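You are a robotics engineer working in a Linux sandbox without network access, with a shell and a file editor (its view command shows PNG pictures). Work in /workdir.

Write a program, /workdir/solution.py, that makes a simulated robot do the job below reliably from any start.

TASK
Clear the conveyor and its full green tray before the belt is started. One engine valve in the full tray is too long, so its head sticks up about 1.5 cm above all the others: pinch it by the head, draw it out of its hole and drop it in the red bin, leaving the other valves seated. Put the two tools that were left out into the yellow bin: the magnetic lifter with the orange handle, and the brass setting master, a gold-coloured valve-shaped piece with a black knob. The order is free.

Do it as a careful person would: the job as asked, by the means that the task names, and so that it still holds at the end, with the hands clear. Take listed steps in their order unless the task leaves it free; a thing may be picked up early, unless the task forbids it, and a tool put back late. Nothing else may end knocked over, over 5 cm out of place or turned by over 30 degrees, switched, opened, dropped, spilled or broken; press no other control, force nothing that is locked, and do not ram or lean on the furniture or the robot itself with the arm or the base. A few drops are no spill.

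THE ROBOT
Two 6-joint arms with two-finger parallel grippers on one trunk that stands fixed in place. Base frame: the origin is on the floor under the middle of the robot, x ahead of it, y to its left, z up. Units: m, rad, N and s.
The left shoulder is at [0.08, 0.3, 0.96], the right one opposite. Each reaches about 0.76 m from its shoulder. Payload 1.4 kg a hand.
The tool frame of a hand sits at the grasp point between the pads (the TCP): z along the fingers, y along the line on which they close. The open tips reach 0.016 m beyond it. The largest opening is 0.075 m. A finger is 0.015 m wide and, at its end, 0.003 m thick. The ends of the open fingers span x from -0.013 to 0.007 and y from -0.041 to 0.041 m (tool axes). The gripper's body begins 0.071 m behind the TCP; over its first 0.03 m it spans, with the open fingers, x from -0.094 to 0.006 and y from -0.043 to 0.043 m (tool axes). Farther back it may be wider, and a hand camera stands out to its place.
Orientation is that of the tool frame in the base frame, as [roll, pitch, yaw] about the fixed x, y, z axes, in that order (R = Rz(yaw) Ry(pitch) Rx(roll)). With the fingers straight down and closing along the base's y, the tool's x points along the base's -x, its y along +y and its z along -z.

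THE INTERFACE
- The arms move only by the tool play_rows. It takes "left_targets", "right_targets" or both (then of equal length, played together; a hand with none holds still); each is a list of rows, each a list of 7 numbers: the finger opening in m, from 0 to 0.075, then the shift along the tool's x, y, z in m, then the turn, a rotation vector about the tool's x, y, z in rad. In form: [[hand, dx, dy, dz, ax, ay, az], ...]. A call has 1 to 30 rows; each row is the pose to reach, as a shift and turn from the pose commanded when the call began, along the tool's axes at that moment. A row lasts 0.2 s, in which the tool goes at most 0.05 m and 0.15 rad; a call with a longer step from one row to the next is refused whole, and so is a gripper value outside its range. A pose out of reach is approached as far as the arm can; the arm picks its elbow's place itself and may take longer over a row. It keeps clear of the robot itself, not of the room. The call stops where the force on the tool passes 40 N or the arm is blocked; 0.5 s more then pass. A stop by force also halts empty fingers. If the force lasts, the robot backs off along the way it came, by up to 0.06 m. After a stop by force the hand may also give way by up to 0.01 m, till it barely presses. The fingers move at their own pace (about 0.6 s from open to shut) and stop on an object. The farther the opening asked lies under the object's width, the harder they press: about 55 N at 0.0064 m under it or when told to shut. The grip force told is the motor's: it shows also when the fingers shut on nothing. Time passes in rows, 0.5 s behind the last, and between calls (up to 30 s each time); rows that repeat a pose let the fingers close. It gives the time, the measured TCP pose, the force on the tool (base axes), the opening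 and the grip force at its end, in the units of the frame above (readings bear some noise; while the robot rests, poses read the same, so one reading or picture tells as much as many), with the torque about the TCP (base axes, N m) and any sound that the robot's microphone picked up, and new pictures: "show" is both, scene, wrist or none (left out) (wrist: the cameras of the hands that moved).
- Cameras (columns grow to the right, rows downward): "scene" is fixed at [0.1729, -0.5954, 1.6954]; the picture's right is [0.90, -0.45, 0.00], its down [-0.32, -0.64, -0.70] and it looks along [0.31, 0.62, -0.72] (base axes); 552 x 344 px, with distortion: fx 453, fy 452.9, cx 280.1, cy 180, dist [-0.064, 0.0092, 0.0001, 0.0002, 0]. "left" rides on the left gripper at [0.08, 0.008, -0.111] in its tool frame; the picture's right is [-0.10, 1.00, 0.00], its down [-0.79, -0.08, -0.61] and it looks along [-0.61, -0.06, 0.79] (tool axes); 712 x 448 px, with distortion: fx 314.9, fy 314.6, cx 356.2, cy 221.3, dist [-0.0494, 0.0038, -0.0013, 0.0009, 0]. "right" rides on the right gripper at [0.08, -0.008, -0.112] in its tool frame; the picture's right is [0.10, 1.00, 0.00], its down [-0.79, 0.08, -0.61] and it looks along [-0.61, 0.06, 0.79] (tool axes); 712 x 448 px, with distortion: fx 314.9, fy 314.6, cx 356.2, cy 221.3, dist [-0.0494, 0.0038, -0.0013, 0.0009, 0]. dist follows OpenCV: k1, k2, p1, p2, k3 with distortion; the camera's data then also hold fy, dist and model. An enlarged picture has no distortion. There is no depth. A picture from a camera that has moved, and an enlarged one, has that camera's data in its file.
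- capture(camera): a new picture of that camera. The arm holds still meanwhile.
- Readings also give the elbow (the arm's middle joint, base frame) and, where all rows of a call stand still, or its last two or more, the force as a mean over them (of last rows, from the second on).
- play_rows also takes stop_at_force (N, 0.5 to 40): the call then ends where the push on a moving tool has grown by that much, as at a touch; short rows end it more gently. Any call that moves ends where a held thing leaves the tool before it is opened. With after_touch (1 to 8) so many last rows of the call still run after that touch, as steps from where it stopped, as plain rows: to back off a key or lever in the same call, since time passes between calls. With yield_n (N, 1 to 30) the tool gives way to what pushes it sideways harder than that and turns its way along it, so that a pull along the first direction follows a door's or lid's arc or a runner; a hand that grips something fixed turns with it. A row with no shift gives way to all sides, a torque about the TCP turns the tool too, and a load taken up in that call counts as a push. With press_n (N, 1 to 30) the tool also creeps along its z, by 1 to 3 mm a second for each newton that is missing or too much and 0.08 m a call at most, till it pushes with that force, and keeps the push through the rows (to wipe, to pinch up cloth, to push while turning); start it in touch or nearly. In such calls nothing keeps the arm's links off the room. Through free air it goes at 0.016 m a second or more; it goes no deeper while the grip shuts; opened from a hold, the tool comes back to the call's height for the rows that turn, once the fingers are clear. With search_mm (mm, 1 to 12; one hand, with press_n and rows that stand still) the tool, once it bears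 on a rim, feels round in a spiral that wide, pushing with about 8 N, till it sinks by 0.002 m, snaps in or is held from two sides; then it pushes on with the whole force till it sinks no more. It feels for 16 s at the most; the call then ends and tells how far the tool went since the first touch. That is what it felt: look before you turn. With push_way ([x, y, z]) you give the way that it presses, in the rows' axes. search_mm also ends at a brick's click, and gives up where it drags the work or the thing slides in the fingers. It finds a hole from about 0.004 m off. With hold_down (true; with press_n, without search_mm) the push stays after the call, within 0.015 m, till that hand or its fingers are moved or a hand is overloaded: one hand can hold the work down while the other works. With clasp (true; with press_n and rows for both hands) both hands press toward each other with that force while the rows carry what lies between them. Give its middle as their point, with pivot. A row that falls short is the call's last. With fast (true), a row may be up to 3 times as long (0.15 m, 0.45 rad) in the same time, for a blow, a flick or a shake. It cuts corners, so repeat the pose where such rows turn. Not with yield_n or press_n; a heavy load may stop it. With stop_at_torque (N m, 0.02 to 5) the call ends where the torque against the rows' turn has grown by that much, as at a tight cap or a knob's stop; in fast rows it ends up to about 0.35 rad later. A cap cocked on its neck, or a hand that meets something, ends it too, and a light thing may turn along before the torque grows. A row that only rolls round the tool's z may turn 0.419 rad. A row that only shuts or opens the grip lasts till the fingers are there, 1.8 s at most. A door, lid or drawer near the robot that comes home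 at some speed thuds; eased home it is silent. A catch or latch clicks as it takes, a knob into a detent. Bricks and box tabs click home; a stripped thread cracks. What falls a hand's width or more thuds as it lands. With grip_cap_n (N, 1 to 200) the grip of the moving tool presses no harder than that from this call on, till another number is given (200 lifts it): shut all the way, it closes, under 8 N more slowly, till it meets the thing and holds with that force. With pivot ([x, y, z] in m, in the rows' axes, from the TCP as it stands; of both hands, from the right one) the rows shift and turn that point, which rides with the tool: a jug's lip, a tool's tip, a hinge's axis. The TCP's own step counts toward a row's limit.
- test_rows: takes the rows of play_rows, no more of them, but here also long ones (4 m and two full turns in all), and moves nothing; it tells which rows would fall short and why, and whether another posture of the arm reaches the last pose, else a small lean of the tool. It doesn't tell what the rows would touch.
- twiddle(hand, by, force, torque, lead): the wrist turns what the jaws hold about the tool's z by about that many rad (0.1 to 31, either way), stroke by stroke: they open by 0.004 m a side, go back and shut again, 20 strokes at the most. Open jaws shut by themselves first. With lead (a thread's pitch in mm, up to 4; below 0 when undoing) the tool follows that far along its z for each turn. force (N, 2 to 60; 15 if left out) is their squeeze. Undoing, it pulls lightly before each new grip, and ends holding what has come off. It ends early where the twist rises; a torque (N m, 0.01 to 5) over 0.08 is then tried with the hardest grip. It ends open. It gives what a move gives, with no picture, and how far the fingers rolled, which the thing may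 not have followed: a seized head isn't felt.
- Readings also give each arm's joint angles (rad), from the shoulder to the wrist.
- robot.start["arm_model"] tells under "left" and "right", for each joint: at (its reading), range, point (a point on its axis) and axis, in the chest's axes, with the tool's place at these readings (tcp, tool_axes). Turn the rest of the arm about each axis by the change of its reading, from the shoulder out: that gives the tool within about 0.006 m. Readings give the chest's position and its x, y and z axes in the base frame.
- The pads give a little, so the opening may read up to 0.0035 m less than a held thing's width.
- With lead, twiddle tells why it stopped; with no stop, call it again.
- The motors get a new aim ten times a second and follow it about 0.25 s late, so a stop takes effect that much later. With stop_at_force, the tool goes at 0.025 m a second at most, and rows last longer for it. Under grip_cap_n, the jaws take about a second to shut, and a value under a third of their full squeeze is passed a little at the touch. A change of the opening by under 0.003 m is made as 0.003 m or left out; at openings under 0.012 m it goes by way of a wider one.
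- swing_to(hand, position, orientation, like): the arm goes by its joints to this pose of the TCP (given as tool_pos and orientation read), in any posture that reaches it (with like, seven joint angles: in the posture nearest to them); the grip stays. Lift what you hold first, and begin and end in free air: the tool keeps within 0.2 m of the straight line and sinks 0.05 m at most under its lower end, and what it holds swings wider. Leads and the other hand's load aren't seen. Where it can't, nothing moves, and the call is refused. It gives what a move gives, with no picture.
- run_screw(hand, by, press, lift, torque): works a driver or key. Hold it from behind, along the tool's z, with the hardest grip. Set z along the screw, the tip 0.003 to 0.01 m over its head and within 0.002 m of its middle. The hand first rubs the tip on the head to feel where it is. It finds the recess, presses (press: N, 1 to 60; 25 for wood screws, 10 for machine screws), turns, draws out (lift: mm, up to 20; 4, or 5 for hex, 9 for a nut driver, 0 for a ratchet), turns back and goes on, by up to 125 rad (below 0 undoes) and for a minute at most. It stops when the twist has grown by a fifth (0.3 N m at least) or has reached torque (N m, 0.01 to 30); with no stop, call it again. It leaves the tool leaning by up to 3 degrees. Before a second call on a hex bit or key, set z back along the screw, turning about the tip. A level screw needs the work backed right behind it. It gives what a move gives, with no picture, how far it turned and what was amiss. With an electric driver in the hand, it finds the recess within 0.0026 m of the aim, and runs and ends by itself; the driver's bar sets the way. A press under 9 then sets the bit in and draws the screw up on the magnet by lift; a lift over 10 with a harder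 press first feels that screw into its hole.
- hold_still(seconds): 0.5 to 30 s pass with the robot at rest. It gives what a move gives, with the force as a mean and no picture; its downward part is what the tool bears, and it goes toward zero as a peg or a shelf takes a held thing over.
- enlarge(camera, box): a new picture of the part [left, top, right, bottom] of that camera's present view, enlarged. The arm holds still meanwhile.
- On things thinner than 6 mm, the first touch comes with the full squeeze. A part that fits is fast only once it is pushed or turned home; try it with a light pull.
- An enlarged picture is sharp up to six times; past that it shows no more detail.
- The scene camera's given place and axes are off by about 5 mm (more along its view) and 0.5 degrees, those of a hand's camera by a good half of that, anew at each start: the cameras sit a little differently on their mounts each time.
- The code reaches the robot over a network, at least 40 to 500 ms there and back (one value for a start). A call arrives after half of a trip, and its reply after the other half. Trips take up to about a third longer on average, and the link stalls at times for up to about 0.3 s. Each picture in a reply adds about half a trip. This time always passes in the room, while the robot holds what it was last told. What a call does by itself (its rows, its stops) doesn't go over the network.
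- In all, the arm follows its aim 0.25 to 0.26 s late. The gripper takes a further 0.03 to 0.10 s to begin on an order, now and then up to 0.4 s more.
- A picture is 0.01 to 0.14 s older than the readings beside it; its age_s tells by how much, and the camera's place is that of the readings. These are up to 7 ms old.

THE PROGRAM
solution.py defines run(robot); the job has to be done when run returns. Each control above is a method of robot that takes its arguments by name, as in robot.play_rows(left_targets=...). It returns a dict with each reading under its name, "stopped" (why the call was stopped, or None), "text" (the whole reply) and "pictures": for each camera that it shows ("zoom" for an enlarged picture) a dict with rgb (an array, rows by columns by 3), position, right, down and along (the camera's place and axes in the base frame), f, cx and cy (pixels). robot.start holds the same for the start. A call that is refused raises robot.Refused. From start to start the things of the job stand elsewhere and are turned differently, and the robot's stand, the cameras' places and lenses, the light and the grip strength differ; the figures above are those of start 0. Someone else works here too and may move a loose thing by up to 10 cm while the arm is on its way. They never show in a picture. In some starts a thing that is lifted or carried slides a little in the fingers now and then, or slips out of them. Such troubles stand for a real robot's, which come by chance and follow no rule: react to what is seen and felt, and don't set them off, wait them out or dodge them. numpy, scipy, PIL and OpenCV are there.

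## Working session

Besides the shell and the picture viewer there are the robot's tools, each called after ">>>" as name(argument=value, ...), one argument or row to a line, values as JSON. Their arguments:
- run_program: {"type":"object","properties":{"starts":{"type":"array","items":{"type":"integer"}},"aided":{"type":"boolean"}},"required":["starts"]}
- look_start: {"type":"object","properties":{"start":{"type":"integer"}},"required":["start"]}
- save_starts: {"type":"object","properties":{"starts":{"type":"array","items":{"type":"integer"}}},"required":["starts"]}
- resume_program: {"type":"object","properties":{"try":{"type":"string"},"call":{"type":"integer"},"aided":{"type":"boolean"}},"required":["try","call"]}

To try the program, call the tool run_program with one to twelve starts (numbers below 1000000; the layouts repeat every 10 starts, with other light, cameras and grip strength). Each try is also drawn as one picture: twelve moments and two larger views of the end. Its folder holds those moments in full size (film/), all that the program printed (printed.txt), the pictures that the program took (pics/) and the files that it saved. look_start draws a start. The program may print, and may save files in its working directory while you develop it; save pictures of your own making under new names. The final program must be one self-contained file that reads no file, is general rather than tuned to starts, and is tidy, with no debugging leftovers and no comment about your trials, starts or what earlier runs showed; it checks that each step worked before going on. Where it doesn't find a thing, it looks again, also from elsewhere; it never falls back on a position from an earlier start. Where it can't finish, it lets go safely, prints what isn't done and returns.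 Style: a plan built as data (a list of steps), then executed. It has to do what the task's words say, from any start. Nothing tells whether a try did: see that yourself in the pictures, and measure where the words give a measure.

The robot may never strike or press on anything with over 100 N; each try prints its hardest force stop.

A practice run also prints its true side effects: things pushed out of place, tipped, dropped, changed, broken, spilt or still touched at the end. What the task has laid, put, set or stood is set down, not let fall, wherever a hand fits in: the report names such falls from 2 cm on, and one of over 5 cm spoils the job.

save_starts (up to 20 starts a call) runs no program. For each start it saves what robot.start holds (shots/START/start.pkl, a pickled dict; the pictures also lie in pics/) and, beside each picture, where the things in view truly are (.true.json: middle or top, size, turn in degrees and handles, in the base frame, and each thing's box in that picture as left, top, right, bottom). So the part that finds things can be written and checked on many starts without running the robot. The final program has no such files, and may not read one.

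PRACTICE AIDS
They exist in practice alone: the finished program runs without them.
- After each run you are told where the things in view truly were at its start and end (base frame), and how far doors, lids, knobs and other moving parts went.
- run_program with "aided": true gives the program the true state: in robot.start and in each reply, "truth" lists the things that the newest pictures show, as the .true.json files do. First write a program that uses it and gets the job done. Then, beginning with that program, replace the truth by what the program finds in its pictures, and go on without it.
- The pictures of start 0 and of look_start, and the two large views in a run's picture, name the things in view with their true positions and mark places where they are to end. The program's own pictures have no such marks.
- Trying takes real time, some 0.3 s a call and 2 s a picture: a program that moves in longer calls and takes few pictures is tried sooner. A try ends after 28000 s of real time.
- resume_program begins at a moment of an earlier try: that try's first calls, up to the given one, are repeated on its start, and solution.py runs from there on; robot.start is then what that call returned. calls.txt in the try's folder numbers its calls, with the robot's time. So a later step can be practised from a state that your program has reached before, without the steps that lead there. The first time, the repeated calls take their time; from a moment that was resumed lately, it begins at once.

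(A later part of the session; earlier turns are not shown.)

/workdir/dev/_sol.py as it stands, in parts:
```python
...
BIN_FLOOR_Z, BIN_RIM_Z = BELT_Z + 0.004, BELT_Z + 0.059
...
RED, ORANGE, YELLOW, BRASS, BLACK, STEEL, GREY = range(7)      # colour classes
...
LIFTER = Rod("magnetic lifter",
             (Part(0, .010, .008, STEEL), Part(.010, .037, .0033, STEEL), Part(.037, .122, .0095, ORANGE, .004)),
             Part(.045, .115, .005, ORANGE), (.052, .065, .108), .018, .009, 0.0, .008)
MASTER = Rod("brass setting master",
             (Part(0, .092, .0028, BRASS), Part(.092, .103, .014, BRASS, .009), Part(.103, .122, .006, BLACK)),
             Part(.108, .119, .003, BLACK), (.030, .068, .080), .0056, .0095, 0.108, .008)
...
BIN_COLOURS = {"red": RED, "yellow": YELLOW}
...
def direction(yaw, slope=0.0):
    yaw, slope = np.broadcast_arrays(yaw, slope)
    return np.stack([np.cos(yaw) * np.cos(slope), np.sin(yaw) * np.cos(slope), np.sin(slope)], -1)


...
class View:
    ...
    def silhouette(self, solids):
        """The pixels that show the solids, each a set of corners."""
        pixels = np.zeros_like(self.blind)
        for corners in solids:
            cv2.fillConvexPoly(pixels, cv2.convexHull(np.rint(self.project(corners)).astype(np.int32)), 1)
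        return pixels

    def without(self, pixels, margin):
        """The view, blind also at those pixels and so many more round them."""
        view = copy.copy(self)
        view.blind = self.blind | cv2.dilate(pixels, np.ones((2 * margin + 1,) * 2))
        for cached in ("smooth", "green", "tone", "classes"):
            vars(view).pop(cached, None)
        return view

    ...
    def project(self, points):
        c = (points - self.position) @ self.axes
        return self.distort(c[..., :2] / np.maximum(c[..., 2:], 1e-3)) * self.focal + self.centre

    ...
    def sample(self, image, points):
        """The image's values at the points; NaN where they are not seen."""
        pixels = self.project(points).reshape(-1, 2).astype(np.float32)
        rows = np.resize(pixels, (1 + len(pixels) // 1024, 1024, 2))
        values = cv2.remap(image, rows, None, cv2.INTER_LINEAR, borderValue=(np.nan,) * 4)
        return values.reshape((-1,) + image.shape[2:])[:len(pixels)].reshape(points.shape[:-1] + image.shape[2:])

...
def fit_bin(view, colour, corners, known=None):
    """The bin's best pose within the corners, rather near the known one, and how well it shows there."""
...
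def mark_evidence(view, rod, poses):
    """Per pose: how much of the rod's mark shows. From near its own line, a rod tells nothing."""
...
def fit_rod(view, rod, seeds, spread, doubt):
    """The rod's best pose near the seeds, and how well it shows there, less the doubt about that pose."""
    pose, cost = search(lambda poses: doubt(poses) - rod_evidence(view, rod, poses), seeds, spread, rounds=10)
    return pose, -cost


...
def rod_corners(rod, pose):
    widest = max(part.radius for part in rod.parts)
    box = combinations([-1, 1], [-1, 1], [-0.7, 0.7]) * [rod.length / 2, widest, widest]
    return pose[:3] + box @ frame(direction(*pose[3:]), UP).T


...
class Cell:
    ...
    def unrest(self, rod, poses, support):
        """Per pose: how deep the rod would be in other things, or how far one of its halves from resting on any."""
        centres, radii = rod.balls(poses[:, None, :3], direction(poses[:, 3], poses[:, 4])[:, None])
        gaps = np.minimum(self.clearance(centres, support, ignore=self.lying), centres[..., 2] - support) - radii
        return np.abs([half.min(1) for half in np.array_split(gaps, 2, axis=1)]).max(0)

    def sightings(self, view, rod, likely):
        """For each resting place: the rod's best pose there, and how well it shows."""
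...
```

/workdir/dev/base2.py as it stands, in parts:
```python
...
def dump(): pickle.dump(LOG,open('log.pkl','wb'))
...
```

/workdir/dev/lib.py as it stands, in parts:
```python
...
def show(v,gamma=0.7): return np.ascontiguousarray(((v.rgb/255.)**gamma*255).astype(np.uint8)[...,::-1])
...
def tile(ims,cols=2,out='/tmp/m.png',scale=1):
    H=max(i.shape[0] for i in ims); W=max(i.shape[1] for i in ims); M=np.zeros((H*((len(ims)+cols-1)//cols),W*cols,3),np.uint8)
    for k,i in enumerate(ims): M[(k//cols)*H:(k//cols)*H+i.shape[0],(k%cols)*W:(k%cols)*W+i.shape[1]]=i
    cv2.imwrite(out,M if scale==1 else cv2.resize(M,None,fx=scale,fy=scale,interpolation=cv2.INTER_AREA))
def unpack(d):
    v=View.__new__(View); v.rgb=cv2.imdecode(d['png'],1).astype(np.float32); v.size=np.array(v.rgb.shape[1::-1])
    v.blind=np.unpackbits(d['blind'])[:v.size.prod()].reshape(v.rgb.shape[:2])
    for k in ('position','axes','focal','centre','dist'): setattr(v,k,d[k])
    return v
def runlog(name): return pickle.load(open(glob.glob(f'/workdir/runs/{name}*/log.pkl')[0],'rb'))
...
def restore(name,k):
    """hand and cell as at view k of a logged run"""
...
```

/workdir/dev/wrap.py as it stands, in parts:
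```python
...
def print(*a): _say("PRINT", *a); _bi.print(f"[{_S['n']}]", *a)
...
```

```bash
cd /workdir; cat dev/lib.py dev/wrap.py dev/v.py dev/ed.py dev/t39.py; cat runs/019_start30/dbg.txt | tail -60
```

```text
import glob, json, pickle, os, sys, time
_src=''.join(open(f).read() for f in sorted(glob.glob('/workdir/src/*.py')))
open('/workdir/dev/_sol.py','w').write(_src)
from _sol import *
import _sol
np.set_printoptions(precision=3,suppress=True,linewidth=190)
def load(path):
    d=json.load(open(path.replace('.png','.json'))); d['rgb']=cv2.imread(path)[...,::-1]; return View(d)
def truth(s):
    T={}
    for c in ('scene','left','right'):
        for t in json.load(open(f'/workdir/shots/{s%10}/pics/000_{c}.true.json'))['things']: T[t['name']]=t
    return T
def show(v,gamma=0.7): return np.ascontiguousarray(((v.rgb/255.)**gamma*255).astype(np.uint8)[...,::-1])
def poly(im,v,P,col): cv2.polylines(im,[(v.project(np.asarray(P))*16).astype(np.int32)],False,col,1,cv2.LINE_AA,4)
def draw_rod(im,v,rod,pose,col=(255,0,255)):
    m,a=pose[:3],direction(pose[3],pose[4]); l=unit(np.cross(a,m-v.position))
    pts=[(s-rod.length/2,r) for s0,s1,r0,_,t in rod.parts for s,r in ((s0,0.003 if t else r0),(s0+t,r0),(s1,r0))]
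    poly(im,v,[m+a*s+l*r for s,r in pts]+[m+a*s-l*r for s,r in pts[::-1]]+[m+a*pts[0][0]+l*pts[0][1]],col)
def draw_bin(im,v,pose,col=(255,255,0)):
    for h,z in ((BIN_RIM,BIN_RIM_Z),(BIN_BASE,BELT_Z)):
        c=np.array([[1,1],[1,-1],[-1,-1],[-1,1],[1,1]])*h; P=np.c_[c,np.zeros(5)]@turn(UP,pose[2]).T+[pose[0],pose[1],z+(pose[3] if len(pose)>3 else 0)]
        poly(im,v,np.concatenate([np.linspace(a,b,8) for a,b in zip(P,P[1:])]),col)
def tile(ims,cols=2,out='/tmp/m.png',scale=1):
    H=max(i.shape[0] for i in ims); W=max(i.shape[1] for i in ims); M=np.zeros((H*((len(ims)+cols-1)//cols),W*cols,3),np.uint8)
    for k,i in enumerate(ims): M[(k//cols)*H:(k//cols)*H+i.shape[0],(k%cols)*W:(k%cols)*W+i.shape[1]]=i
    cv2.imwrite(out,M if scale==1 else cv2.resize(M,None,fx=scale,fy=scale,interpolation=cv2.INTER_AREA))
def unpack(d):
    v=View.__new__(View); v.rgb=cv2.imdecode(d['png'],1).astype(np.float32); v.size=np.array(v.rgb.shape[1::-1])
    v.blind=np.unpackbits(d['blind'])[:v.size.prod()].reshape(v.rgb.shape[:2])
    for k in ('position','axes','focal','centre','dist'): setattr(v,k,d[k])
    return v
def runlog(name): return pickle.load(open(glob.glob(f'/workdir/runs/{name}*/log.pkl')[0],'rb'))
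RODS={r.name:r for r in (LIFTER,MASTER,VALVE)}
def overlay(d,gamma=0.7,marks=True):
    v=unpack(d['view']); im=show(v,gamma)
    if marks and d['cell']:
        for p in d['cell']['bins'].values(): draw_bin(im,v,p)
        for n,p in d['cell']['lying'].items(): draw_rod(im,v,RODS[n],p)
        if d.get('load'):
            n,m,a=d['load']; p,R=d['pose']; a=R@a; draw_rod(im,v,RODS[n],np.r_[p+R@m,np.arctan2(a[1],a[0]),np.arcsin(a[2])],(0,255,0))
        cv2.drawContours(im,cv2.findContours(v.blind.copy(),cv2.RETR_LIST,cv2.CHAIN_APPROX_NONE)[0],-1,(90,60,0),1)
    return im
def restore(name,k):
    """hand and cell as at view k of a logged run"""
    import re
    L=runlog(name); d=L['views'][k]; st=pickle.load(open(f"/workdir/shots/{int(name.split('start')[1])%10}/start.pkl",'rb'))
    class R: start=st
    h=Hand(R,d['side']); h.calibrated=True
    h.reading=[c[4] for c in L['calls'] if c[0]==d['n']][0]
    txt=[l for l in open(glob.glob(f'/workdir/runs/{name}*/dbg.txt')[0]) if 'offsets' in l and int(l[1:4])<=d['n']][-1]
    h.offsets=np.radians(np.array(re.findall(r'offsets \[([^\]]*)\]',txt)[0].split(),float))
    h.shift=d['pose'][0]-h.arm.forward(d['joints']+h.offsets)[0]
    h.camera=h.camera.placed(*d['camera']); h.asked=h.opening
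    if d.get('load'): h.load=Load(RODS[d['load'][0]],d['load'][1],d['load'][2],h.opening)
    c=d['cell']; cell=Cell(Lattice(c['origin'],c['yaw']),c['corner']); cell.bins=dict(c['bins']); cell.lying={RODS[n]:p for n,p in c['lying'].items()}
    return h,cell,unpack(d['view']),d


# ======== DEV WRAPPER (not part of the final program) ========
import pickle as _pk, time as _tm, traceback as _tb, sys as _sys, builtins as _bi
_F = open("dbg.txt", "w"); _LOG = {"views": [], "calls": [], "truth": []}; _S = {"job": None, "n": 0, "t": 0, "T": {}}
np.set_printoptions(precision=4, suppress=True, linewidth=220)
def _say(*a): _bi.print(f"[{_S['n']:3d} {_S['t']:6.1f}]", *a, file=_F, flush=True)
def print(*a): _say("PRINT", *a); _bi.print(f"[{_S['n']}]", *a)
def _stack(): return ">".join(f.name for f in _tb.extract_stack() if f.name in vars(Job) and f.name != "__init__")
def _pack(v):
    return dict(png=cv2.imencode(".png", v.rgb.astype(np.uint8))[1], blind=np.packbits(v.blind > 0), position=v.position, axes=v.axes, focal=v.focal, centre=v.centre, dist=v.dist)
class _Rob:
    def __init__(s, r): s.r, s.start, s.Refused = r, r.start, r.Refused; s.see(r.start)
    def see(s, o):
        _S["t"] = o.get("clock", _S["t"])
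        for t in o.get("truth") or []:
            if t["name"] != "engine valve":
                old = _S["T"].get(t["name"]); _S["T"][t["name"]] = t
                if old is None or np.abs(np.subtract(old["centre"], t["centre"])).max() > 0.0015: _say("  truth", t["name"], t["centre"], t.get("yaw"), t.get("tilt"))
    def __getattr__(s, name):
        def call(**k):
            o = getattr(s.r, name)(**k); _S["n"] += 1; s.see(o)
            if o.get("stopped"): _say("STOPPED", o["stopped"])
            if name == "play_rows":
                h = "left" if "left_targets" in k else "right"
                _LOG["calls"].append((_S["n"], _stack(), h, k, {a: b for a, b in o.items() if a not in ("pictures", "truth")}))
            return o
        return call
def _state(): 
    c = _S["job"].cell
    return None if c is None else dict(origin=c.lattice.origin, yaw=c.lattice.yaw, corner=c.corner, bins=dict(c.bins), lying={r.name: p for r, p in c.lying.items()})
def _wrap(owner, name, after):
    f = owner[name] if isinstance(owner, dict) else getattr(owner, name)
    def g(*a, **k):
        n = _S["n"]; o = f(*a, **k); after(o, a, k, _S["n"] - n); return o
    g.__name__ = name
    if isinstance(owner, dict): owner[name] = g
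    else: setattr(owner, name, g)
def _view(o, a, k, n):
    d = dict(view=_pack(o), n=_S["n"], where=_stack(), truth=dict(_S["T"]), cell=_state())
    if isinstance(a[0], Hand):
        h = a[0]; d.update(side=h.side, pose=h.pose(), opening=h.opening, joints=h.joints, camera=(h.camera.position, h.camera.axes), load=h.load and (h.load.rod.name, h.load.middle, h.load.axis))
    _LOG["views"].append(d); _say("view", len(_LOG["views"]) - 1, d["where"], d.get("pose", [""])[0], d.get("opening", ""))
def _settled(o, a, k, n):
    p, R = a[0].pose(); P, Q = a[0].pose(a[1]); _say("settle", n, "calls err", ((p - P) * 1000).round(1), np.degrees(np.linalg.norm(rotation_vector(R.T @ Q))).round(1), "F", a[0].read("contact_force"))
_G = globals()
_wrap(Hand, "look", _view); _wrap(Job, "zoom", _view); _wrap(Hand, "settle", _settled)
_wrap(Hand, "grip", lambda o, a, k, n: _say("grip", round(a[1], 4), "->", a[0].opening, a[0].read("grasp_force")))
_wrap(Hand, "fit_offsets", lambda o, a, k, n: _say("offsets", np.degrees(a[0].offsets).round(2), (a[0].shift * 1000).round(1), "misfit", round(o, 2)))
_wrap(Cell, "miscount", lambda o, a, k, n: _say("miscount", o))
_wrap(Job, "find_tray", lambda o, a, k, n: _say("cell", a[0].cell.tray))
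_wrap(_G, "camera_offset", lambda o, a, k, n: _say("camera_offset", (o * 1000).round(1)))
_wrap(_G, "fit_rod", lambda o, a, k, n: o[1] > 0.25 and _say("fit_rod", a[1].name[:6], o[0], *np.round(o[1:], 2)))
_wrap(_G, "fit_bin", lambda o, a, k, n: _say("fit_bin", a[1], o[0], *np.round(o[1:], 2)))
_wrap(_G, "lock_on_heads", lambda o, a, k, n: _say("lock", o and (len(o[1]), ((o[0].position - a[0].position) * 1000).round(1), np.degrees(rotation_vector(o[0].axes @ a[0].axes.T)).round(2))))
_wrap(_G, "standing_out", lambda o, a, k, n: _say("holes", (o < 0).sum(), "seated of", len(o), "raised", *a[1][o > 0, :2].round(3)))
_wrap(_G, "plan_grasp", lambda o, a, k, n: _say("plan_grasp", a[1].side, o[0], round(o[1], 2)))
_wrap(_G, "plan_release", lambda o, a, k, n: _say("plan_release", o[0], "z", release_pose(a[2], a[3], o[0])[1][:, 2].round(2), round(o[1], 2)))
_wrap(Hand, "check_load", lambda o, a, k, n: _say("load", a[0].load.middle, a[0].load.axis, "world", a[0].pose()[0] + a[0].pose()[1] @ a[0].load.middle))
_wrap(Job, "__init__", lambda o, a, k, n: _S.update(job=a[0]))
_run = run
def run(robot):
    try: _run(_Rob(robot))
    except Exception: _say(_tb.format_exc()); _bi.print("CRASH", _tb.format_exc()[-600:])
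    _pk.dump(_LOG, open("log.pkl", "wb"))
from lib import *
a=sys.argv[1:]; kw=dict(cols=2,scale=1,gamma=0.7,marks=1)
while '=' in a[0]: k,v=a.pop(0).split('='); kw[k]=float(v)
ims=[]
for x in a:
    if not x.isdigit() or x[0]=='0' and len(x)==3: L=runlog(x); name=x; continue
    d=L['views'][int(x)]; im=overlay(d,kw['gamma'],kw['marks']); cv2.putText(im,f"{name} {x} {d['where']}",(4,im.shape[0]-6),0,0.5,(0,255,255),1,cv2.LINE_AA); ims.append(im)
tile(ims,int(kw['cols']),scale=kw['scale'])
def edit(path, *pairs):
    s=open(path).read()
    for a,b in pairs:
        if isinstance(a,tuple):
            i=s.index(a[0]); j=s.index(a[1],i) if a[1] else len(s); s=s[:i]+b+s[j:]
        else:
            assert s.count(a)==1,(path,a,s.count(a)); s=s.replace(a,b)
    open(path,'w').write(s)
from lib import *
h,cell,v,d=restore('018_start33',11)
for rod,pose in [(LIFTER,[0.6642,0.3962,0.814,1.5796,0]),(LIFTER,[0.662,0.28,0.814,1.5796,0]),(LIFTER,[0.44,0.45,0.814,1.5796,0]),(MASTER,[0.655,0.38,0.8145,1.6,0.108]),(LIFTER,[0.69,0.39,0.8295,1.5796,0]),(LIFTER,[0.63,0.39,0.814,1.5796,0]),(LIFTER,[0.645,0.39,0.814,1.5796,0])]:
    cell.lying.pop(LIFTER,None); pose=cell.lying[rod]=np.array(pose); t=time.time()
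    print(rod.name,pose,'now',[round(plan_grasp(cell,h,rod,pose,s)[1],1) for s in (-1,1)])
    for shift in np.outer([-0.06,-0.03,0.03,0.06],direction(pose[3]+np.pi/2)):
        st,e=plan_rake(cell,h,rod,shift); p,R=h.pose(st[0])
        print('  ',shift,round(e,1),p+R@FINGER_TIP,R[:,2],R[:,0],[round(plan_grasp(cell,h,rod,pose+np.r_[shift,0,0],s)[1],1) for s in (-1,1)] if e<20 else '')
    print(round(time.time()-t))
[304 1502.2] fit_bin 2 [ 0.6043  0.0821  1.492  -0.    ] 0.2
[306 1511.5] view 124 stow>find_rod>outlooks [0.5339 0.5995 0.9805] 0.0142
[306 1511.5] fit_bin 0 [ 0.4895  0.0818  1.5504 -0.    ] 0.2
[306 1511.5] fit_bin 2 [ 0.6043  0.0821  1.492  -0.    ] 0.2
[308 1520.9] view 125 stow>find_rod>outlooks [0.453  0.4782 0.9856] 0.0142
[308 1520.9] fit_bin 0 [ 0.4895  0.0818  1.5504 -0.    ] 0.2
[308 1520.9] fit_bin 2 [ 0.6043  0.0821  1.492  -0.    ] 0.2
[308 1520.9] PRINT put the master into the yellow bin: the brass setting master is not in sight
[310 1530.7] view 126 stow>find_rod>outlooks [0.5269 0.5962 0.9904] 0.0142
[310 1530.7] fit_bin 0 [ 0.4895  0.0818  1.5504 -0.    ] 0.2
[310 1530.7] fit_bin 2 [ 0.6043  0.0821  1.492  -0.    ] 0.2
[312 1541.5] view 127 stow>find_rod>outlooks [0.5554 0.6256 0.9752] 0.0142
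[312 1541.5] fit_bin 0 [ 0.4895  0.0818  1.5504 -0.    ] 0.2
[312 1541.5] fit_bin 2 [ 0.6043  0.0821  1.492  -0.    ] 0.2
[314 1550.9] view 128 stow>find_rod>outlooks [0.5296 0.5967 0.9692] 0.0142
[314 1550.9] fit_bin 0 [ 0.4895  0.0818  1.5504 -0.    ] 0.2
[314 1550.9] fit_bin 2 [ 0.6043  0.0821  1.492  -0.    ] 0.2
[316 1560.8] view 129 stow>find_rod>outlooks [0.485  0.6243 0.988 ] 0.0142
[316 1560.8] fit_bin 0 [ 0.4895  0.0818  1.5504 -0.    ] 0.2
[316 1560.8] fit_bin 2 [ 0.6043  0.0821  1.492  -0.    ] 0.2
[318 1571.1] view 130 stow>find_rod>outlooks [0.5441 0.5346 0.9851] 0.0142
[318 1571.1] fit_bin 0 [ 0.4895  0.0818  1.5504 -0.    ] 0.2
[318 1571.1] fit_bin 2 [ 0.6043  0.0821  1.492  -0.    ] 0.2
[320 1581.2] view 131 stow>find_rod>outlooks [0.5277 0.5984 0.9949] 0.0142
[320 1581.2] fit_bin 0 [ 0.4895  0.0818  1.5504 -0.    ] 0.2
[320 1581.2] fit_bin 2 [ 0.6043  0.0821  1.492  -0.    ] 0.2
[322 1593.3] view 132 stow>find_rod>outlooks [0.566  0.1229 0.9843] 0.0142
[322 1593.3] fit_bin 0 [ 0.4854  0.0819  1.5691 -0.0015] 0.88
[322 1593.3] fit_bin 2 [ 0.6059  0.091   1.5275 -0.0023] 0.77
[324 1605.1] view 133 stow>find_rod>outlooks [0.6065 0.1969 0.9953] 0.0142
[324 1605.1] fit_bin 0 [0.4906 0.0853 1.5789 0.0039] 0.61
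[324 1605.1] fit_bin 2 [ 0.606   0.0943  1.5307 -0.0002] 0.62
[326 1617.8] view 134 stow>find_rod>outlooks [0.4735 0.0584 0.984 ] 0.0142
[326 1617.8] fit_bin 0 [ 0.4838  0.0789  1.5708 -0.0002] 0.66
[326 1617.8] fit_bin 2 [0.6043 0.086  1.5385 0.0008] 0.8
[328 1631.6] view 135 stow>find_rod>outlooks [0.6053 0.2003 0.9943] 0.0142
[328 1631.6] fit_bin 0 [0.4902 0.0837 1.5779 0.0042] 0.57
[328 1631.6] fit_bin 2 [0.6056 0.0936 1.5348 0.0004] 0.58
[330 1644.8] view 136 stow>find_rod>outlooks [0.4459 0.3025 0.9885] 0.0142
[330 1644.8] fit_bin 0 [ 0.4884  0.0794  1.673  -0.    ] 0.2
[330 1644.8] fit_bin 2 [ 0.5988  0.0901  1.611  -0.    ] 0.2
[330 1644.8] fit_rod brass  [ 0.5946  0.5788  0.8145 -3.0454  0.108 ] 0.27
[332 1657.7] view 137 stow>find_rod>outlooks [0.5279 0.5901 0.9927] 0.0142
[332 1657.7] fit_bin 0 [ 0.4884  0.0794  1.673  -0.    ] 0.2
[332 1657.7] fit_bin 2 [ 0.5988  0.0901  1.611  -0.    ] 0.2
[334 1669.9] view 138 stow>find_rod>outlooks [0.5896 0.2555 0.9836] 0.0142
[334 1669.9] fit_bin 0 [0.4857 0.0862 1.568  0.0005] 0.4
[334 1669.9] fit_bin 2 [ 0.6034  0.0941  1.5412 -0.0002] 0.33
[336 1681.6] view 139 stow>find_rod>outlooks [0.5451 0.4615 0.9902] 0.0142
[336 1681.6] fit_bin 0 [ 0.4884  0.0794  1.673  -0.    ] 0.2
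[336 1681.6] fit_bin 2 [ 0.5988  0.0901  1.611  -0.    ] 0.2
[338 1693.3] view 140 stow>find_rod>outlooks [0.4952 0.5976 0.999 ] 0.0142
[338 1693.3] fit_bin 0 [ 0.4884  0.0794  1.673  -0.    ] 0.2
[338 1693.3] fit_bin 2 [ 0.5988  0.0901  1.611  -0.    ] 0.2
[340 1703.1] view 141 stow>find_rod>outlooks [0.4431 0.4394 0.9873] 0.0142
[340 1703.1] fit_bin 0 [ 0.4884  0.0794  1.673  -0.    ] 0.2
[340 1703.1] fit_bin 2 [ 0.5988  0.0901  1.611  -0.    ] 0.2
[340 1703.1] fit_rod brass  [ 0.5942  0.5953  0.8145 -3.0977  0.108 ] 0.28
[340 1703.1] PRINT put the master into the yellow bin: the brass setting master is not in sight
[342 1716.8] PRINT not done: put the master into the yellow bin
```

```bash
cd /workdir/dev; grep -n "view 3[6-9]\|view 4[0-9]" -A5 ../runs/019_start30/dbg.txt | grep -v fit_bin | head -90; python3 v.py cols=2 019_start30 40 41 42 43
```

```text
245:[124  501.5] view 36 stow>pick [0.5493 0.2718 0.8445] 0.036
246-[124  501.5] fit_rod brass  [0.5607 0.2514 0.8145 1.9202 0.108 ] 0.61
247-[125  503.6] settle 1 calls err [-0.1  0.   1.5] 0.5 F [1.3 0.4 0.6]
248:[126  504.6] view 37 stow>pick [0.5536 0.2699 0.8238] 0.036
249-[126  504.6] fit_rod brass  [0.5613 0.2501 0.8145 1.9235 0.108 ] 0.61
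250-[127  507.0] grip 0 -> 0.0043 55.0
251-[128  509.1]   truth brass setting master [0.564, 0.249, 0.883] -161.0 87
252-[129  510.1]   truth brass setting master [0.564, 0.249, 0.885] -160.0 87
253:[129  510.1] view 38 stow>pick [0.5533 0.2696 0.8927] 0.0043
254-[129  510.1] fit_rod brass  [-0.0209  0.0072  0.0003 -0.057  -0.0025] 0.44
255-[129  510.1] load [-0.0209 -0.0003  0.0072] [ 0.9984  0.0025 -0.0569] world [0.5607 0.2496 0.8869]
256-[129  510.1] plan_release [ 3.0836 -0.0003  1.9619 -0.003   0.0073  0.0115] z [ 0.38  0.03 -0.92] 10.08
257-[130  521.7]   truth brass setting master [0.561, 0.163, 0.911] -75.0 96
258-[131  525.5]   truth brass setting master [0.601, 0.086, 0.932] -5.0 85
--
261:[133  527.6] view 39 stow>put [0.5933 0.0693 0.9191] 0.0043
264-[133  527.6] fit_rod brass  [-0.0207  0.0071 -0.0006 -0.0509  0.0223] 0.26
265-[133  527.6] load [-0.0209 -0.0003  0.0072] [ 0.9984  0.0025 -0.0569] world [0.5974 0.0904 0.9137]
266-[134  532.7]   truth brass setting master [0.605, 0.082, 0.841] -5.0 85
--
269:[136  534.7] view 40 stow>put [0.5962 0.0647 0.8419] 0.0043
272-[137  538.6]   truth brass setting master [0.603, 0.081, 0.826] -6.0 95
273-[137  538.6] grip 0.0143 -> 0.0142 0.2
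274:[140  544.4] view 41 stow>find_rod>outlooks [0.5716 0.1379 0.9873] 0.0142
277-[140  544.4] fit_rod brass  [ 0.5748  0.0531  0.8509 -2.4403  0.8084] 0.27
278:[142  557.3] view 42 stow>find_rod>outlooks [0.5455 0.1768 0.9962] 0.0142
281:[144  569.1] view 43 stow>find_rod>outlooks [0.5912 0.1894 0.9928] 0.0142
284:[146  581.6] view 44 stow>find_rod>outlooks [0.5453 0.0936 0.9809] 0.0142
287-[146  581.6] fit_rod brass  [ 0.6104  0.0345  0.8492 -1.016   0.8314] 0.29
288:[148  594.9] view 45 stow>find_rod>outlooks [0.5769 0.1012 0.9915] 0.0142
291-[148  594.9] fit_rod brass  [ 0.6221  0.0354  0.8181 -0.9495  0.2238] 0.31
292:[150  606.6] view 46 stow>find_rod>outlooks [0.6085 0.1352 0.9837] 0.0142
295-[150  606.6] fit_rod brass  [0.5422 0.0809 0.8428 1.3888 0.646 ] 0.29
296:[152  620.5] view 47 stow>find_rod>outlooks [0.5279 0.129  0.9824] 0.0142
299-[152  620.5] fit_rod brass  [0.6198 0.14   0.8227 0.9758 0.2191] 0.28
300:[154  633.2] view 48 stow>find_rod>outlooks [0.5585 0.135  0.9895] 0.0142
303:[156  646.3] view 49 stow>find_rod>outlooks [0.6074 0.1911 0.9845] 0.0142
306-[156  646.3] fit_rod brass  [ 0.5406  0.0872  0.8465  1.5325 -0.5207] 0.25
307-[158  659.9] view 50 stow>find_rod>outlooks [0.4521 0.0669 0.9854] 0.0142
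```

View /tmp/m.png

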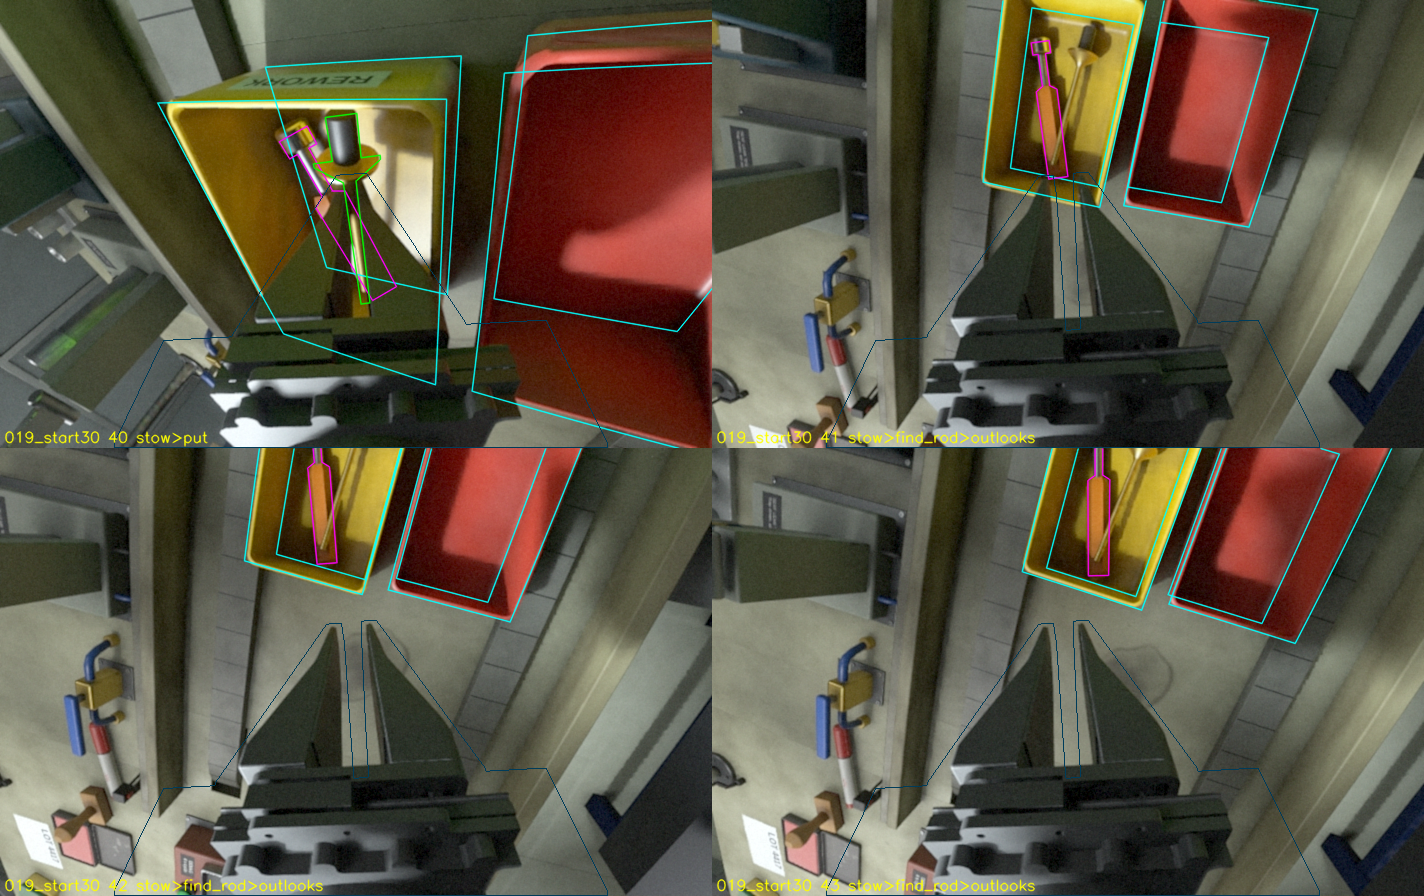

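```bash
cd /workdir/dev; cp -r ../src /tmp/src_bak5; cat ev.py; cat > t40.py <<'E'
from lib import *
for k in range(41,51):
    h,cell,v,d=restore('019_start30',k)
    cell.lying.pop(MASTER,None)
    for c,s in BIN_COLOURS.items():
        p,f=fit_bin(v,s,cell.belt,cell.bins[c])
        if f>0.5: cell.bins[c]=p
    likely=np.array([0.6,0.085,0.818,1.48,0.1])
    t=time.time()
    print(k,[ (p.round(3).tolist(),round(f,2)) for p,f in cell.sightings(v,MASTER,likely) if f>0.15], round(time.time()-t,1))
    seed=np.array([0.603,0.081,0.826,np.radians(84),-0.08])
    for name,vv in (('open',v),('masked',v.without(v.silhouette([rod_corners(LIFTER,cell.lying[LIFTER])]),1))):
        p,f=fit_rod(vv,MASTER,[seed,seed+[0,0,0,np.pi,0]],(0.008,0.008,0.003,0.15,0.06),lambda q:0)
        print('    ',name,p,round(f,2),cell.unrest(MASTER,p[None],BIN_FLOOR_Z),mark_evidence(vv,MASTER,p[None]))
E
python3 t40.py
```

```text
# evaluate spot_rod candidates on logged views: true vs false scores
from lib import *
import _sol
from multiprocessing import Pool
def b4(B): return {k:np.r_[p,0][:4] for k,p in B.items()}
def cell_of(d):
    c=d['cell']; cell=Cell(Lattice(c['origin'],c['yaw']),c['corner']); cell.bins=b4(c['bins']); cell.lying={RODS[n]:p for n,p in c['lying'].items()}; return cell
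TN={'long valve':'long engine valve'}
def work(a):
    run,i,name=a; d=LOGS[run]['views'][i]; v=unpack(d['view']); cell=cell_of(d); rod=RODS[name]; t=d['truth'].get(TN.get(name,name),{'centre':[0,0,2]}); out=[]
    job=Job.__new__(Job); job.cell=cell; job.doubtful=set(); job.spot_bins(v)
    off=np.r_[cell.tray[:2]-[0.547,-0.347+[0,0,.05,.1,.1,0,.05,.1,0,.05][int(run.split('start')[1])%10]],0]
    tc=np.array(t['centre'])+off; B=list(cell.bins.values()); where=next((k+1 for k,p in enumerate(B) if box_distance(tc,p,BIN_BASE,2.0)<0),0) if tc[2]<0.83 else 3 if tc[2]<0.885 else 4 if 0.92<tc[2]<0.96 else -1
    if where==-1 and tc[2]<1.5 and name=='long valve': pass
    parts=[p[0] for p in cell.resting_places(v,rod)]
    for k,(pose,fit) in enumerate(cell.sightings(v,rod,None)):
        part=parts[k]; fit+=0.08
        vis=k==where and part.sees(tc[None],20)[0]
        out.append((run,i,name,k,bool((k==where or k==3) and np.linalg.norm(pose[:2]-tc[:2])<0.025),bool(vis),fit,pose,d['where']))
    return out
runs=[os.path.basename(os.path.dirname(p)) for p in sorted(glob.glob('/workdir/runs/01*/log.pkl'))]
if os.environ.get('RUNS'): runs=[r for r in runs if any(r.startswith(x) for x in os.environ['RUNS'].split())]
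runs=[r for r in runs if r!='010_start2']
if os.environ.get('PATCH'): exec(open(os.environ['PATCH']).read(),vars(_sol))
LOGS={r:runlog(r) for r in runs}
if __name__=='__main__':
    name=[n for n in RODS if sys.argv[1] in n][0]; jobs=[]
    for r in runs:
        for i,d in enumerate(LOGS[r]['views']):
            w=d['where']
            if d['cell'] and len(d['cell']['bins'])==2 and 'side' in d and not d['load'] and (w.endswith('stow') and name=='long valve' or w.endswith('outlooks') or w.endswith('look_at') and 'stow' in w) and (name=='long valve')==(d['side']=='right' or name=='long valve' and 'survey' in w): jobs.append((r,i,name))
    t=time.time()
    with Pool(2) as P: R=[x for o in P.map(work,jobs) for x in o]
    pickle.dump(R,open(f'/tmp/ev_{sys.argv[1]}.pkl','wb')); print(len(jobs),'views',round(time.time()-t),'s')
    for k,label in enumerate(('belt','red','yellow','odd','tray')):
        f=lambda sel,rev,n: ' '.join(f'{x[6]:.2f}({x[0][1:3]}s{x[0].split("start")[1]}:{x[1]})' for x in sorted([x for x in R if x[3]==k and sel(x)],key=lambda x:x[6],reverse=rev)[:n])
        print(label,'TRUE',sum(x[3]==k and x[4] for x in R),f(lambda x:x[4],False,7),'| missed',f(lambda x:x[5] and not x[4],True,3),'| false',f(lambda x:not x[4] and not x[5],True,4))
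41 [([0.575, 0.053, 0.85, -2.445, 0.81], np.float64(0.28))] 6.9
     open [ 0.62   0.06   0.834  5.006 -0.085] 0.39 [0.023] [0.]
     masked [ 0.596  0.084  0.826  1.436 -0.1  ] 0.36 [0.007] [0.]
42 [([0.559, 0.097, 0.842, 1.878, -0.537], np.float64(0.18))] 6.2
     open [ 0.598  0.086  0.827  4.593 -0.011] 0.34 [0.015] [0.]
     masked [ 0.587  0.073  0.823  4.69  -0.194] 0.34 [0.012] [0.]
43 [([0.653, 0.136, 0.821, 1.469, 0.098], np.float64(0.2))] 5.8
     open [0.597 0.087 0.824 4.544 0.059] 0.36 [0.009] [0.]
     masked [ 0.59   0.087  0.827  4.685 -0.152] 0.37 [0.016] [0.]
44 [([0.608, 0.037, 0.849, -1.074, 0.827], np.float64(0.29))] 5.8
     open [ 0.602  0.098  0.821  1.528 -0.078] 0.38 [0.01] [0.]
     masked [ 0.588  0.078  0.822  1.442 -0.262] 0.35 [0.012] [0.]
45 [([0.622, 0.035, 0.818, -0.949, 0.224], np.float64(0.31))] 6.5
     open [ 0.597  0.075  0.824  1.027 -0.088] 0.37 [0.006] [0.]
     masked [ 0.595  0.081  0.827  1.447 -0.049] 0.31 [0.004] [0.]
46 [([0.542, 0.082, 0.842, 1.473, 0.628], np.float64(0.27))] 5.1
     open [ 0.609  0.107  0.826  1.272 -0.043] 0.36 [0.014] [0.]
     masked [ 0.596  0.087  0.829  1.481 -0.   ] 0.35 [0.007] [0.]
47 [([0.62, 0.14, 0.822, 0.978, 0.239], np.float64(0.27))] 6.1
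     open [ 0.602  0.058  0.824  4.658 -0.035] 0.37 [0.012] [0.]
     masked [ 0.594  0.082  0.832  1.496 -0.095] 0.35 [0.007] [0.]
48 [([0.549, 0.098, 0.85, 1.733, -0.802], np.float64(0.21))] 7.1
     open [ 0.601  0.09   0.823  4.568 -0.074] 0.29 [0.012] [0.279]
     masked [ 0.594  0.085  0.828  1.477 -0.03 ] 0.37 [0.005] [0.]
49 [([0.54, 0.085, 0.832, 1.426, 0.381], np.float64(0.26))] 5.9
     open [ 0.6    0.086  0.826  4.646 -0.18 ] 0.38 [0.015] [0.]
     masked [ 0.59   0.084  0.82   4.687 -0.153] 0.38 [0.01] [0.]
50 [([0.595, 0.033, 0.851, -1.373, 0.816], np.float64(0.32))] 6.6
     open [ 0.599  0.086  0.822  4.534 -0.023] 0.3 [0.01] [0.275]
     masked [ 0.593  0.083  0.827  1.571 -0.018] 0.33 [0.01] [0.]
```

```bash
cd /workdir/dev; cat > t41.py <<'E'
from lib import *
ims=[]
for k in (41,44,45,47):
    h,cell,v,d=restore('019_start30',k)
    c=v.project(np.array([0.6,0.085,0.82])).astype(int); x0,y0=max(c[0]-80,0),max(c[1]-100,0)
    cr=lambda im: cv2.resize(im[y0:y0+200,x0:x0+160],None,fx=2.2,fy=2.2,interpolation=cv2.INTER_CUBIC)
    ims.append(cr(show(v)))
    cl=np.nan_to_num(v.classes); ims.append(cr(np.uint8(255*np.dstack([cl[...,BLACK],cl[...,BRASS]*0.5,cl[...,ORANGE]]))))
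    print(k,np.median(v.rgb[...,0]))
tile(ims,4)
E
python3 t41.py
```

```text
41 54.0
44 53.0
45 61.0
47 56.0
```

View /tmp/m.png

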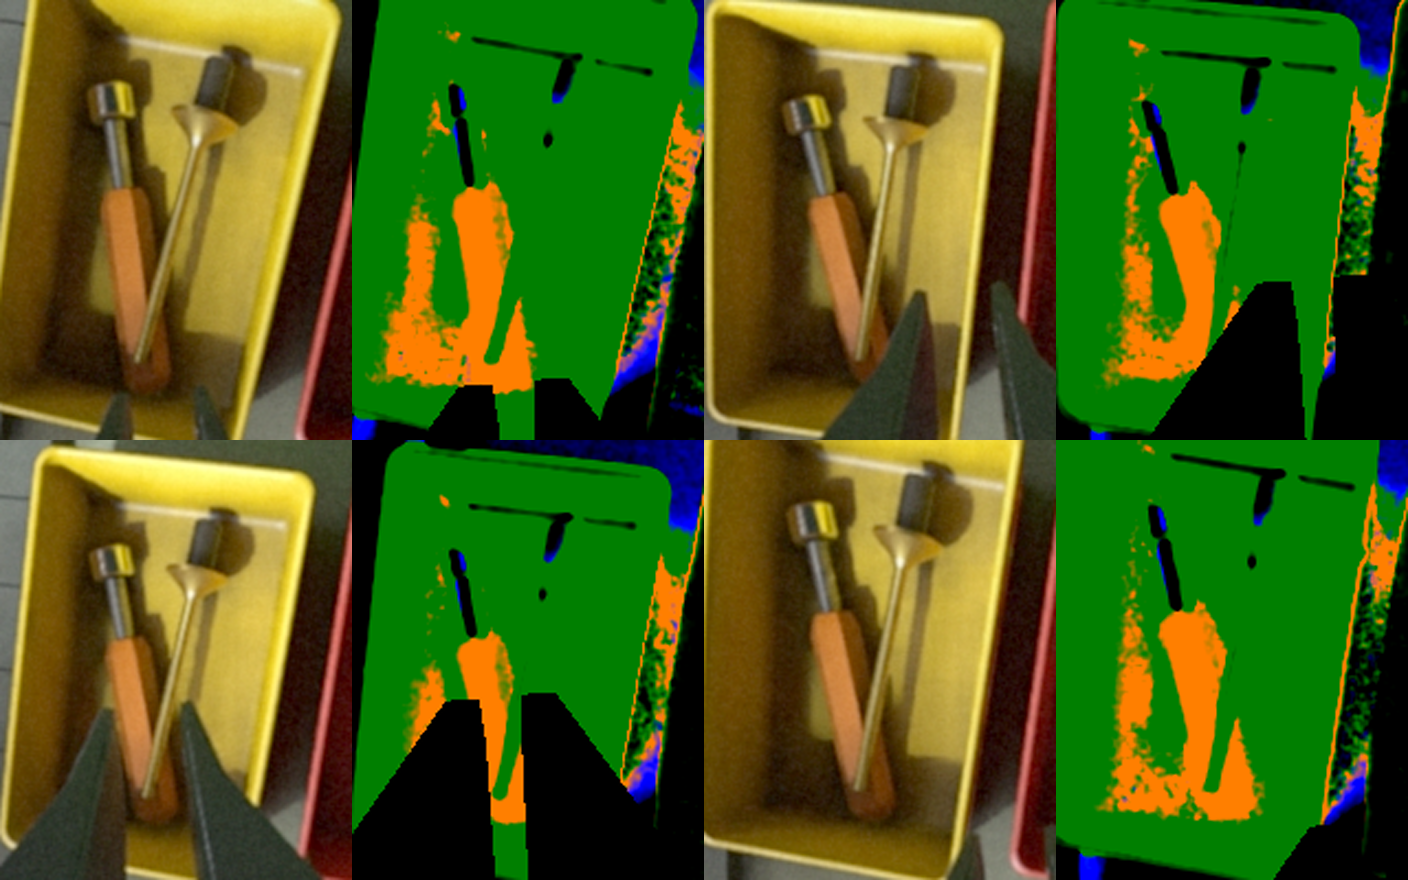

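```bash
cd /workdir/dev; cat > t42.py <<'E'
from lib import *
# knob crops from all first post-release views of the master in the bin
runs=[os.path.basename(os.path.dirname(p)) for p in sorted(glob.glob('/workdir/runs/01[2-9]*/log.pkl'))]
out=[]
for r in runs:
    L=runlog(r); prev=None
    for i,d in enumerate(L['views']):
        if prev and prev.get('load') and prev['load'][0].startswith('brass') and prev['where'].endswith('put') and d['where'].endswith('outlooks') and not d['load']:
            nxt=L['views'][i+1] if i+1<len(L['views']) else d
            out.append((r,i,d,nxt['cell']['lying'].get(MASTER.name),nxt['where']))
        prev=d
pickle.dump(out,open('/tmp/post.pkl','wb'))
ims=[]
for r,i,d,pose,w in out:
    v=unpack(d['view'])
    if pose is None: pose=np.array([0.596,0.083,0.826,-1.7,-0.08]) if r=='019_start30' else None
    if pose is None: print(r,i,'none'); continue
    k=pose[:3]+direction(*pose[3:])*0.052; pts=k+np.linspace(-0.004,0.004,5)[:,None]*direction(*pose[3:])
    rgb=np.nanmedian(v.sample(v.smooth,pts),0)
    loc=v.sample(cv2.blur(cv2.dilate(cv2.blur(v.rgb[...,0],(3,3)),np.ones((21,21))),(9,9)),k[None])[0]
    loc2=v.sample(cv2.blur(v.rgb[...,0],(41,41)),k[None])[0]
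    print(r,i,w[:14],'knob',rgb.round(0),'med',np.median(v.rgb[...,0]),'locmax',round(loc),'locmean',round(loc2),'strength',round(float((rgb[0]-rgb[2])/(rgb[0]+10)),2),'black',np.nanmean(v.sample(v.classes,pts)[:,BLACK]).round(2))
E
python3 t42.py 2>&1 | grep -v Warn
```

```text
012_start1 28 calibrate>look knob [34. 29. 22.] med 91.0 locmax 108 locmean 72 strength 0.27 black 1.0
012_start3 37 calibrate>look knob [26. 18.  9.] med 101.0 locmax 56 locmean 50 strength 0.47 black 0.63
012_start4 31 calibrate>look knob [43. 39. 37.] med 92.0 locmax 82 locmean 53 strength 0.11 black 0.99
012_start6 22 calibrate>look knob [27. 26. 22.] med 78.0 locmax 50 locmean 33 strength 0.13 black 1.0
013_start10 23 calibrate>look knob [25. 22. 15.] med 88.0 locmax 66 locmean 48 strength 0.3 black 1.0
013_start11 22 calibrate>look knob [26. 22. 15.] med 99.0 locmax 74 locmean 54 strength 0.32 black 0.88
013_start12 22 calibrate>look knob [20. 18. 15.] med 88.0 locmax 51 locmean 36 strength 0.17 black 1.0
013_start5 25 calibrate>look knob [59. 54. 52.] med 105.0 locmax 209 locmean 68 strength 0.11 black 0.69
013_start7 22 calibrate>look knob [40. 38. 31.] med 78.0 locmax 75 locmean 57 strength 0.17 black 0.94
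013_start9 24 calibrate>look knob [25. 23. 21.] med 72.0 locmax 48 locmean 31 strength 0.12 black 1.0
014_start13 24 calibrate>look knob [42. 41. 39.] med 93.0 locmax 76 locmean 48 strength 0.06 black 1.0
014_start14 23 calibrate>look knob [22. 20. 16.] med 80.0 locmax 75 locmean 38 strength 0.21 black 1.0
014_start15 24 calibrate>look knob [28. 25. 22.] med 56.0 locmax 79 locmean 39 strength 0.15 black 0.9
014_start16 25 calibrate>look knob [32. 31. 29.] med 75.0 locmax 72 locmean 37 strength 0.08 black 1.0
014_start17 23 calibrate>look knob [25. 23. 20.] med 91.0 locmax 98 locmean 44 strength 0.16 black 1.0
014_start18 24 calibrate>look knob [24. 18. 10.] med 101.0 locmax 75 locmean 51 strength 0.4 black 0.81
014_start19 48 calibrate>look knob [48. 47. 45.] med 91.0 locmax 66 locmean 55 strength 0.05 black 0.92
014_start20 25 calibrate>look knob [15. 11.  6.] med 78.0 locmax 54 locmean 39 strength 0.36 black 0.98
015_start19 24 calibrate>look knob [15. 12. 10.] med 78.0 locmax 53 locmean 34 strength 0.22 black 1.0
015_start21 23 calibrate>look knob [27. 25. 20.] med 90.0 locmax 63 locmean 39 strength 0.2 black 1.0
015_start22 26 calibrate>look knob [21. 19. 16.] med 79.0 locmax 54 locmean 36 strength 0.16 black 1.0
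015_start23 26 calibrate>look knob [39. 36. 34.] med 86.0 locmax 80 locmean 45 strength 0.11 black 1.0
015_start24 24 calibrate>look knob [39. 34. 27.] med 82.0 locmax 68 locmean 50 strength 0.24 black 0.99
015_start25 34 calibrate>look knob [22. 20. 18.] med 49.0 locmax 69 locmean 32 strength 0.14 black 0.95
015_start26 28 calibrate>look knob [24. 22. 18.] med 52.0 locmax 76 locmean 39 strength 0.17 black 0.94
015_start27 22 calibrate>look knob [29. 27. 24.] med 73.0 locmax 92 locmean 36 strength 0.13 black 1.0
016_start28 26 calibrate>look knob [48. 46. 44.] med 52.0 locmax 166 locmean 97 strength 0.07 black 0.03
016_start30 43 calibrate>look knob [18. 16. 15.] med 80.0 locmax 51 locmean 29 strength 0.08 black 1.0
017_start30 60 none
018_start30 24 calibrate>look knob [29. 29. 28.] med 61.0 locmax 103 locmean 43 strength 0.01 black 0.95
018_start33 26 calibrate>look knob [43. 41. 38.] med 115.0 locmax 159 locmean 58 strength 0.1 black 1.0
018_start34 23 calibrate>look knob [57. 54. 49.] med 78.0 locmax 116 locmean 71 strength 0.11 black 0.44
018_start35 23 calibrate>look knob [31. 30. 26.] med 83.0 locmax 70 locmean 44 strength 0.12 black 1.0
018_start36 33 calibrate>look knob [34. 33. 29.] med 77.0 locmax 97 locmean 46 strength 0.1 black 1.0
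018_start37 22 calibrate>look knob [29. 28. 25.] med 79.0 locmax 94 locmean 45 strength 0.11 black 1.0
018_start39 22 calibrate>look knob [28. 24. 15.] med 95.0 locmax 85 locmean 54 strength 0.35 black 0.86
019_start30 41 stow>find_rod> knob [45. 35.  7.] med 54.0 locmax 173 locmean 109 strength 0.69 black 0.0
019_start33 48 none
```

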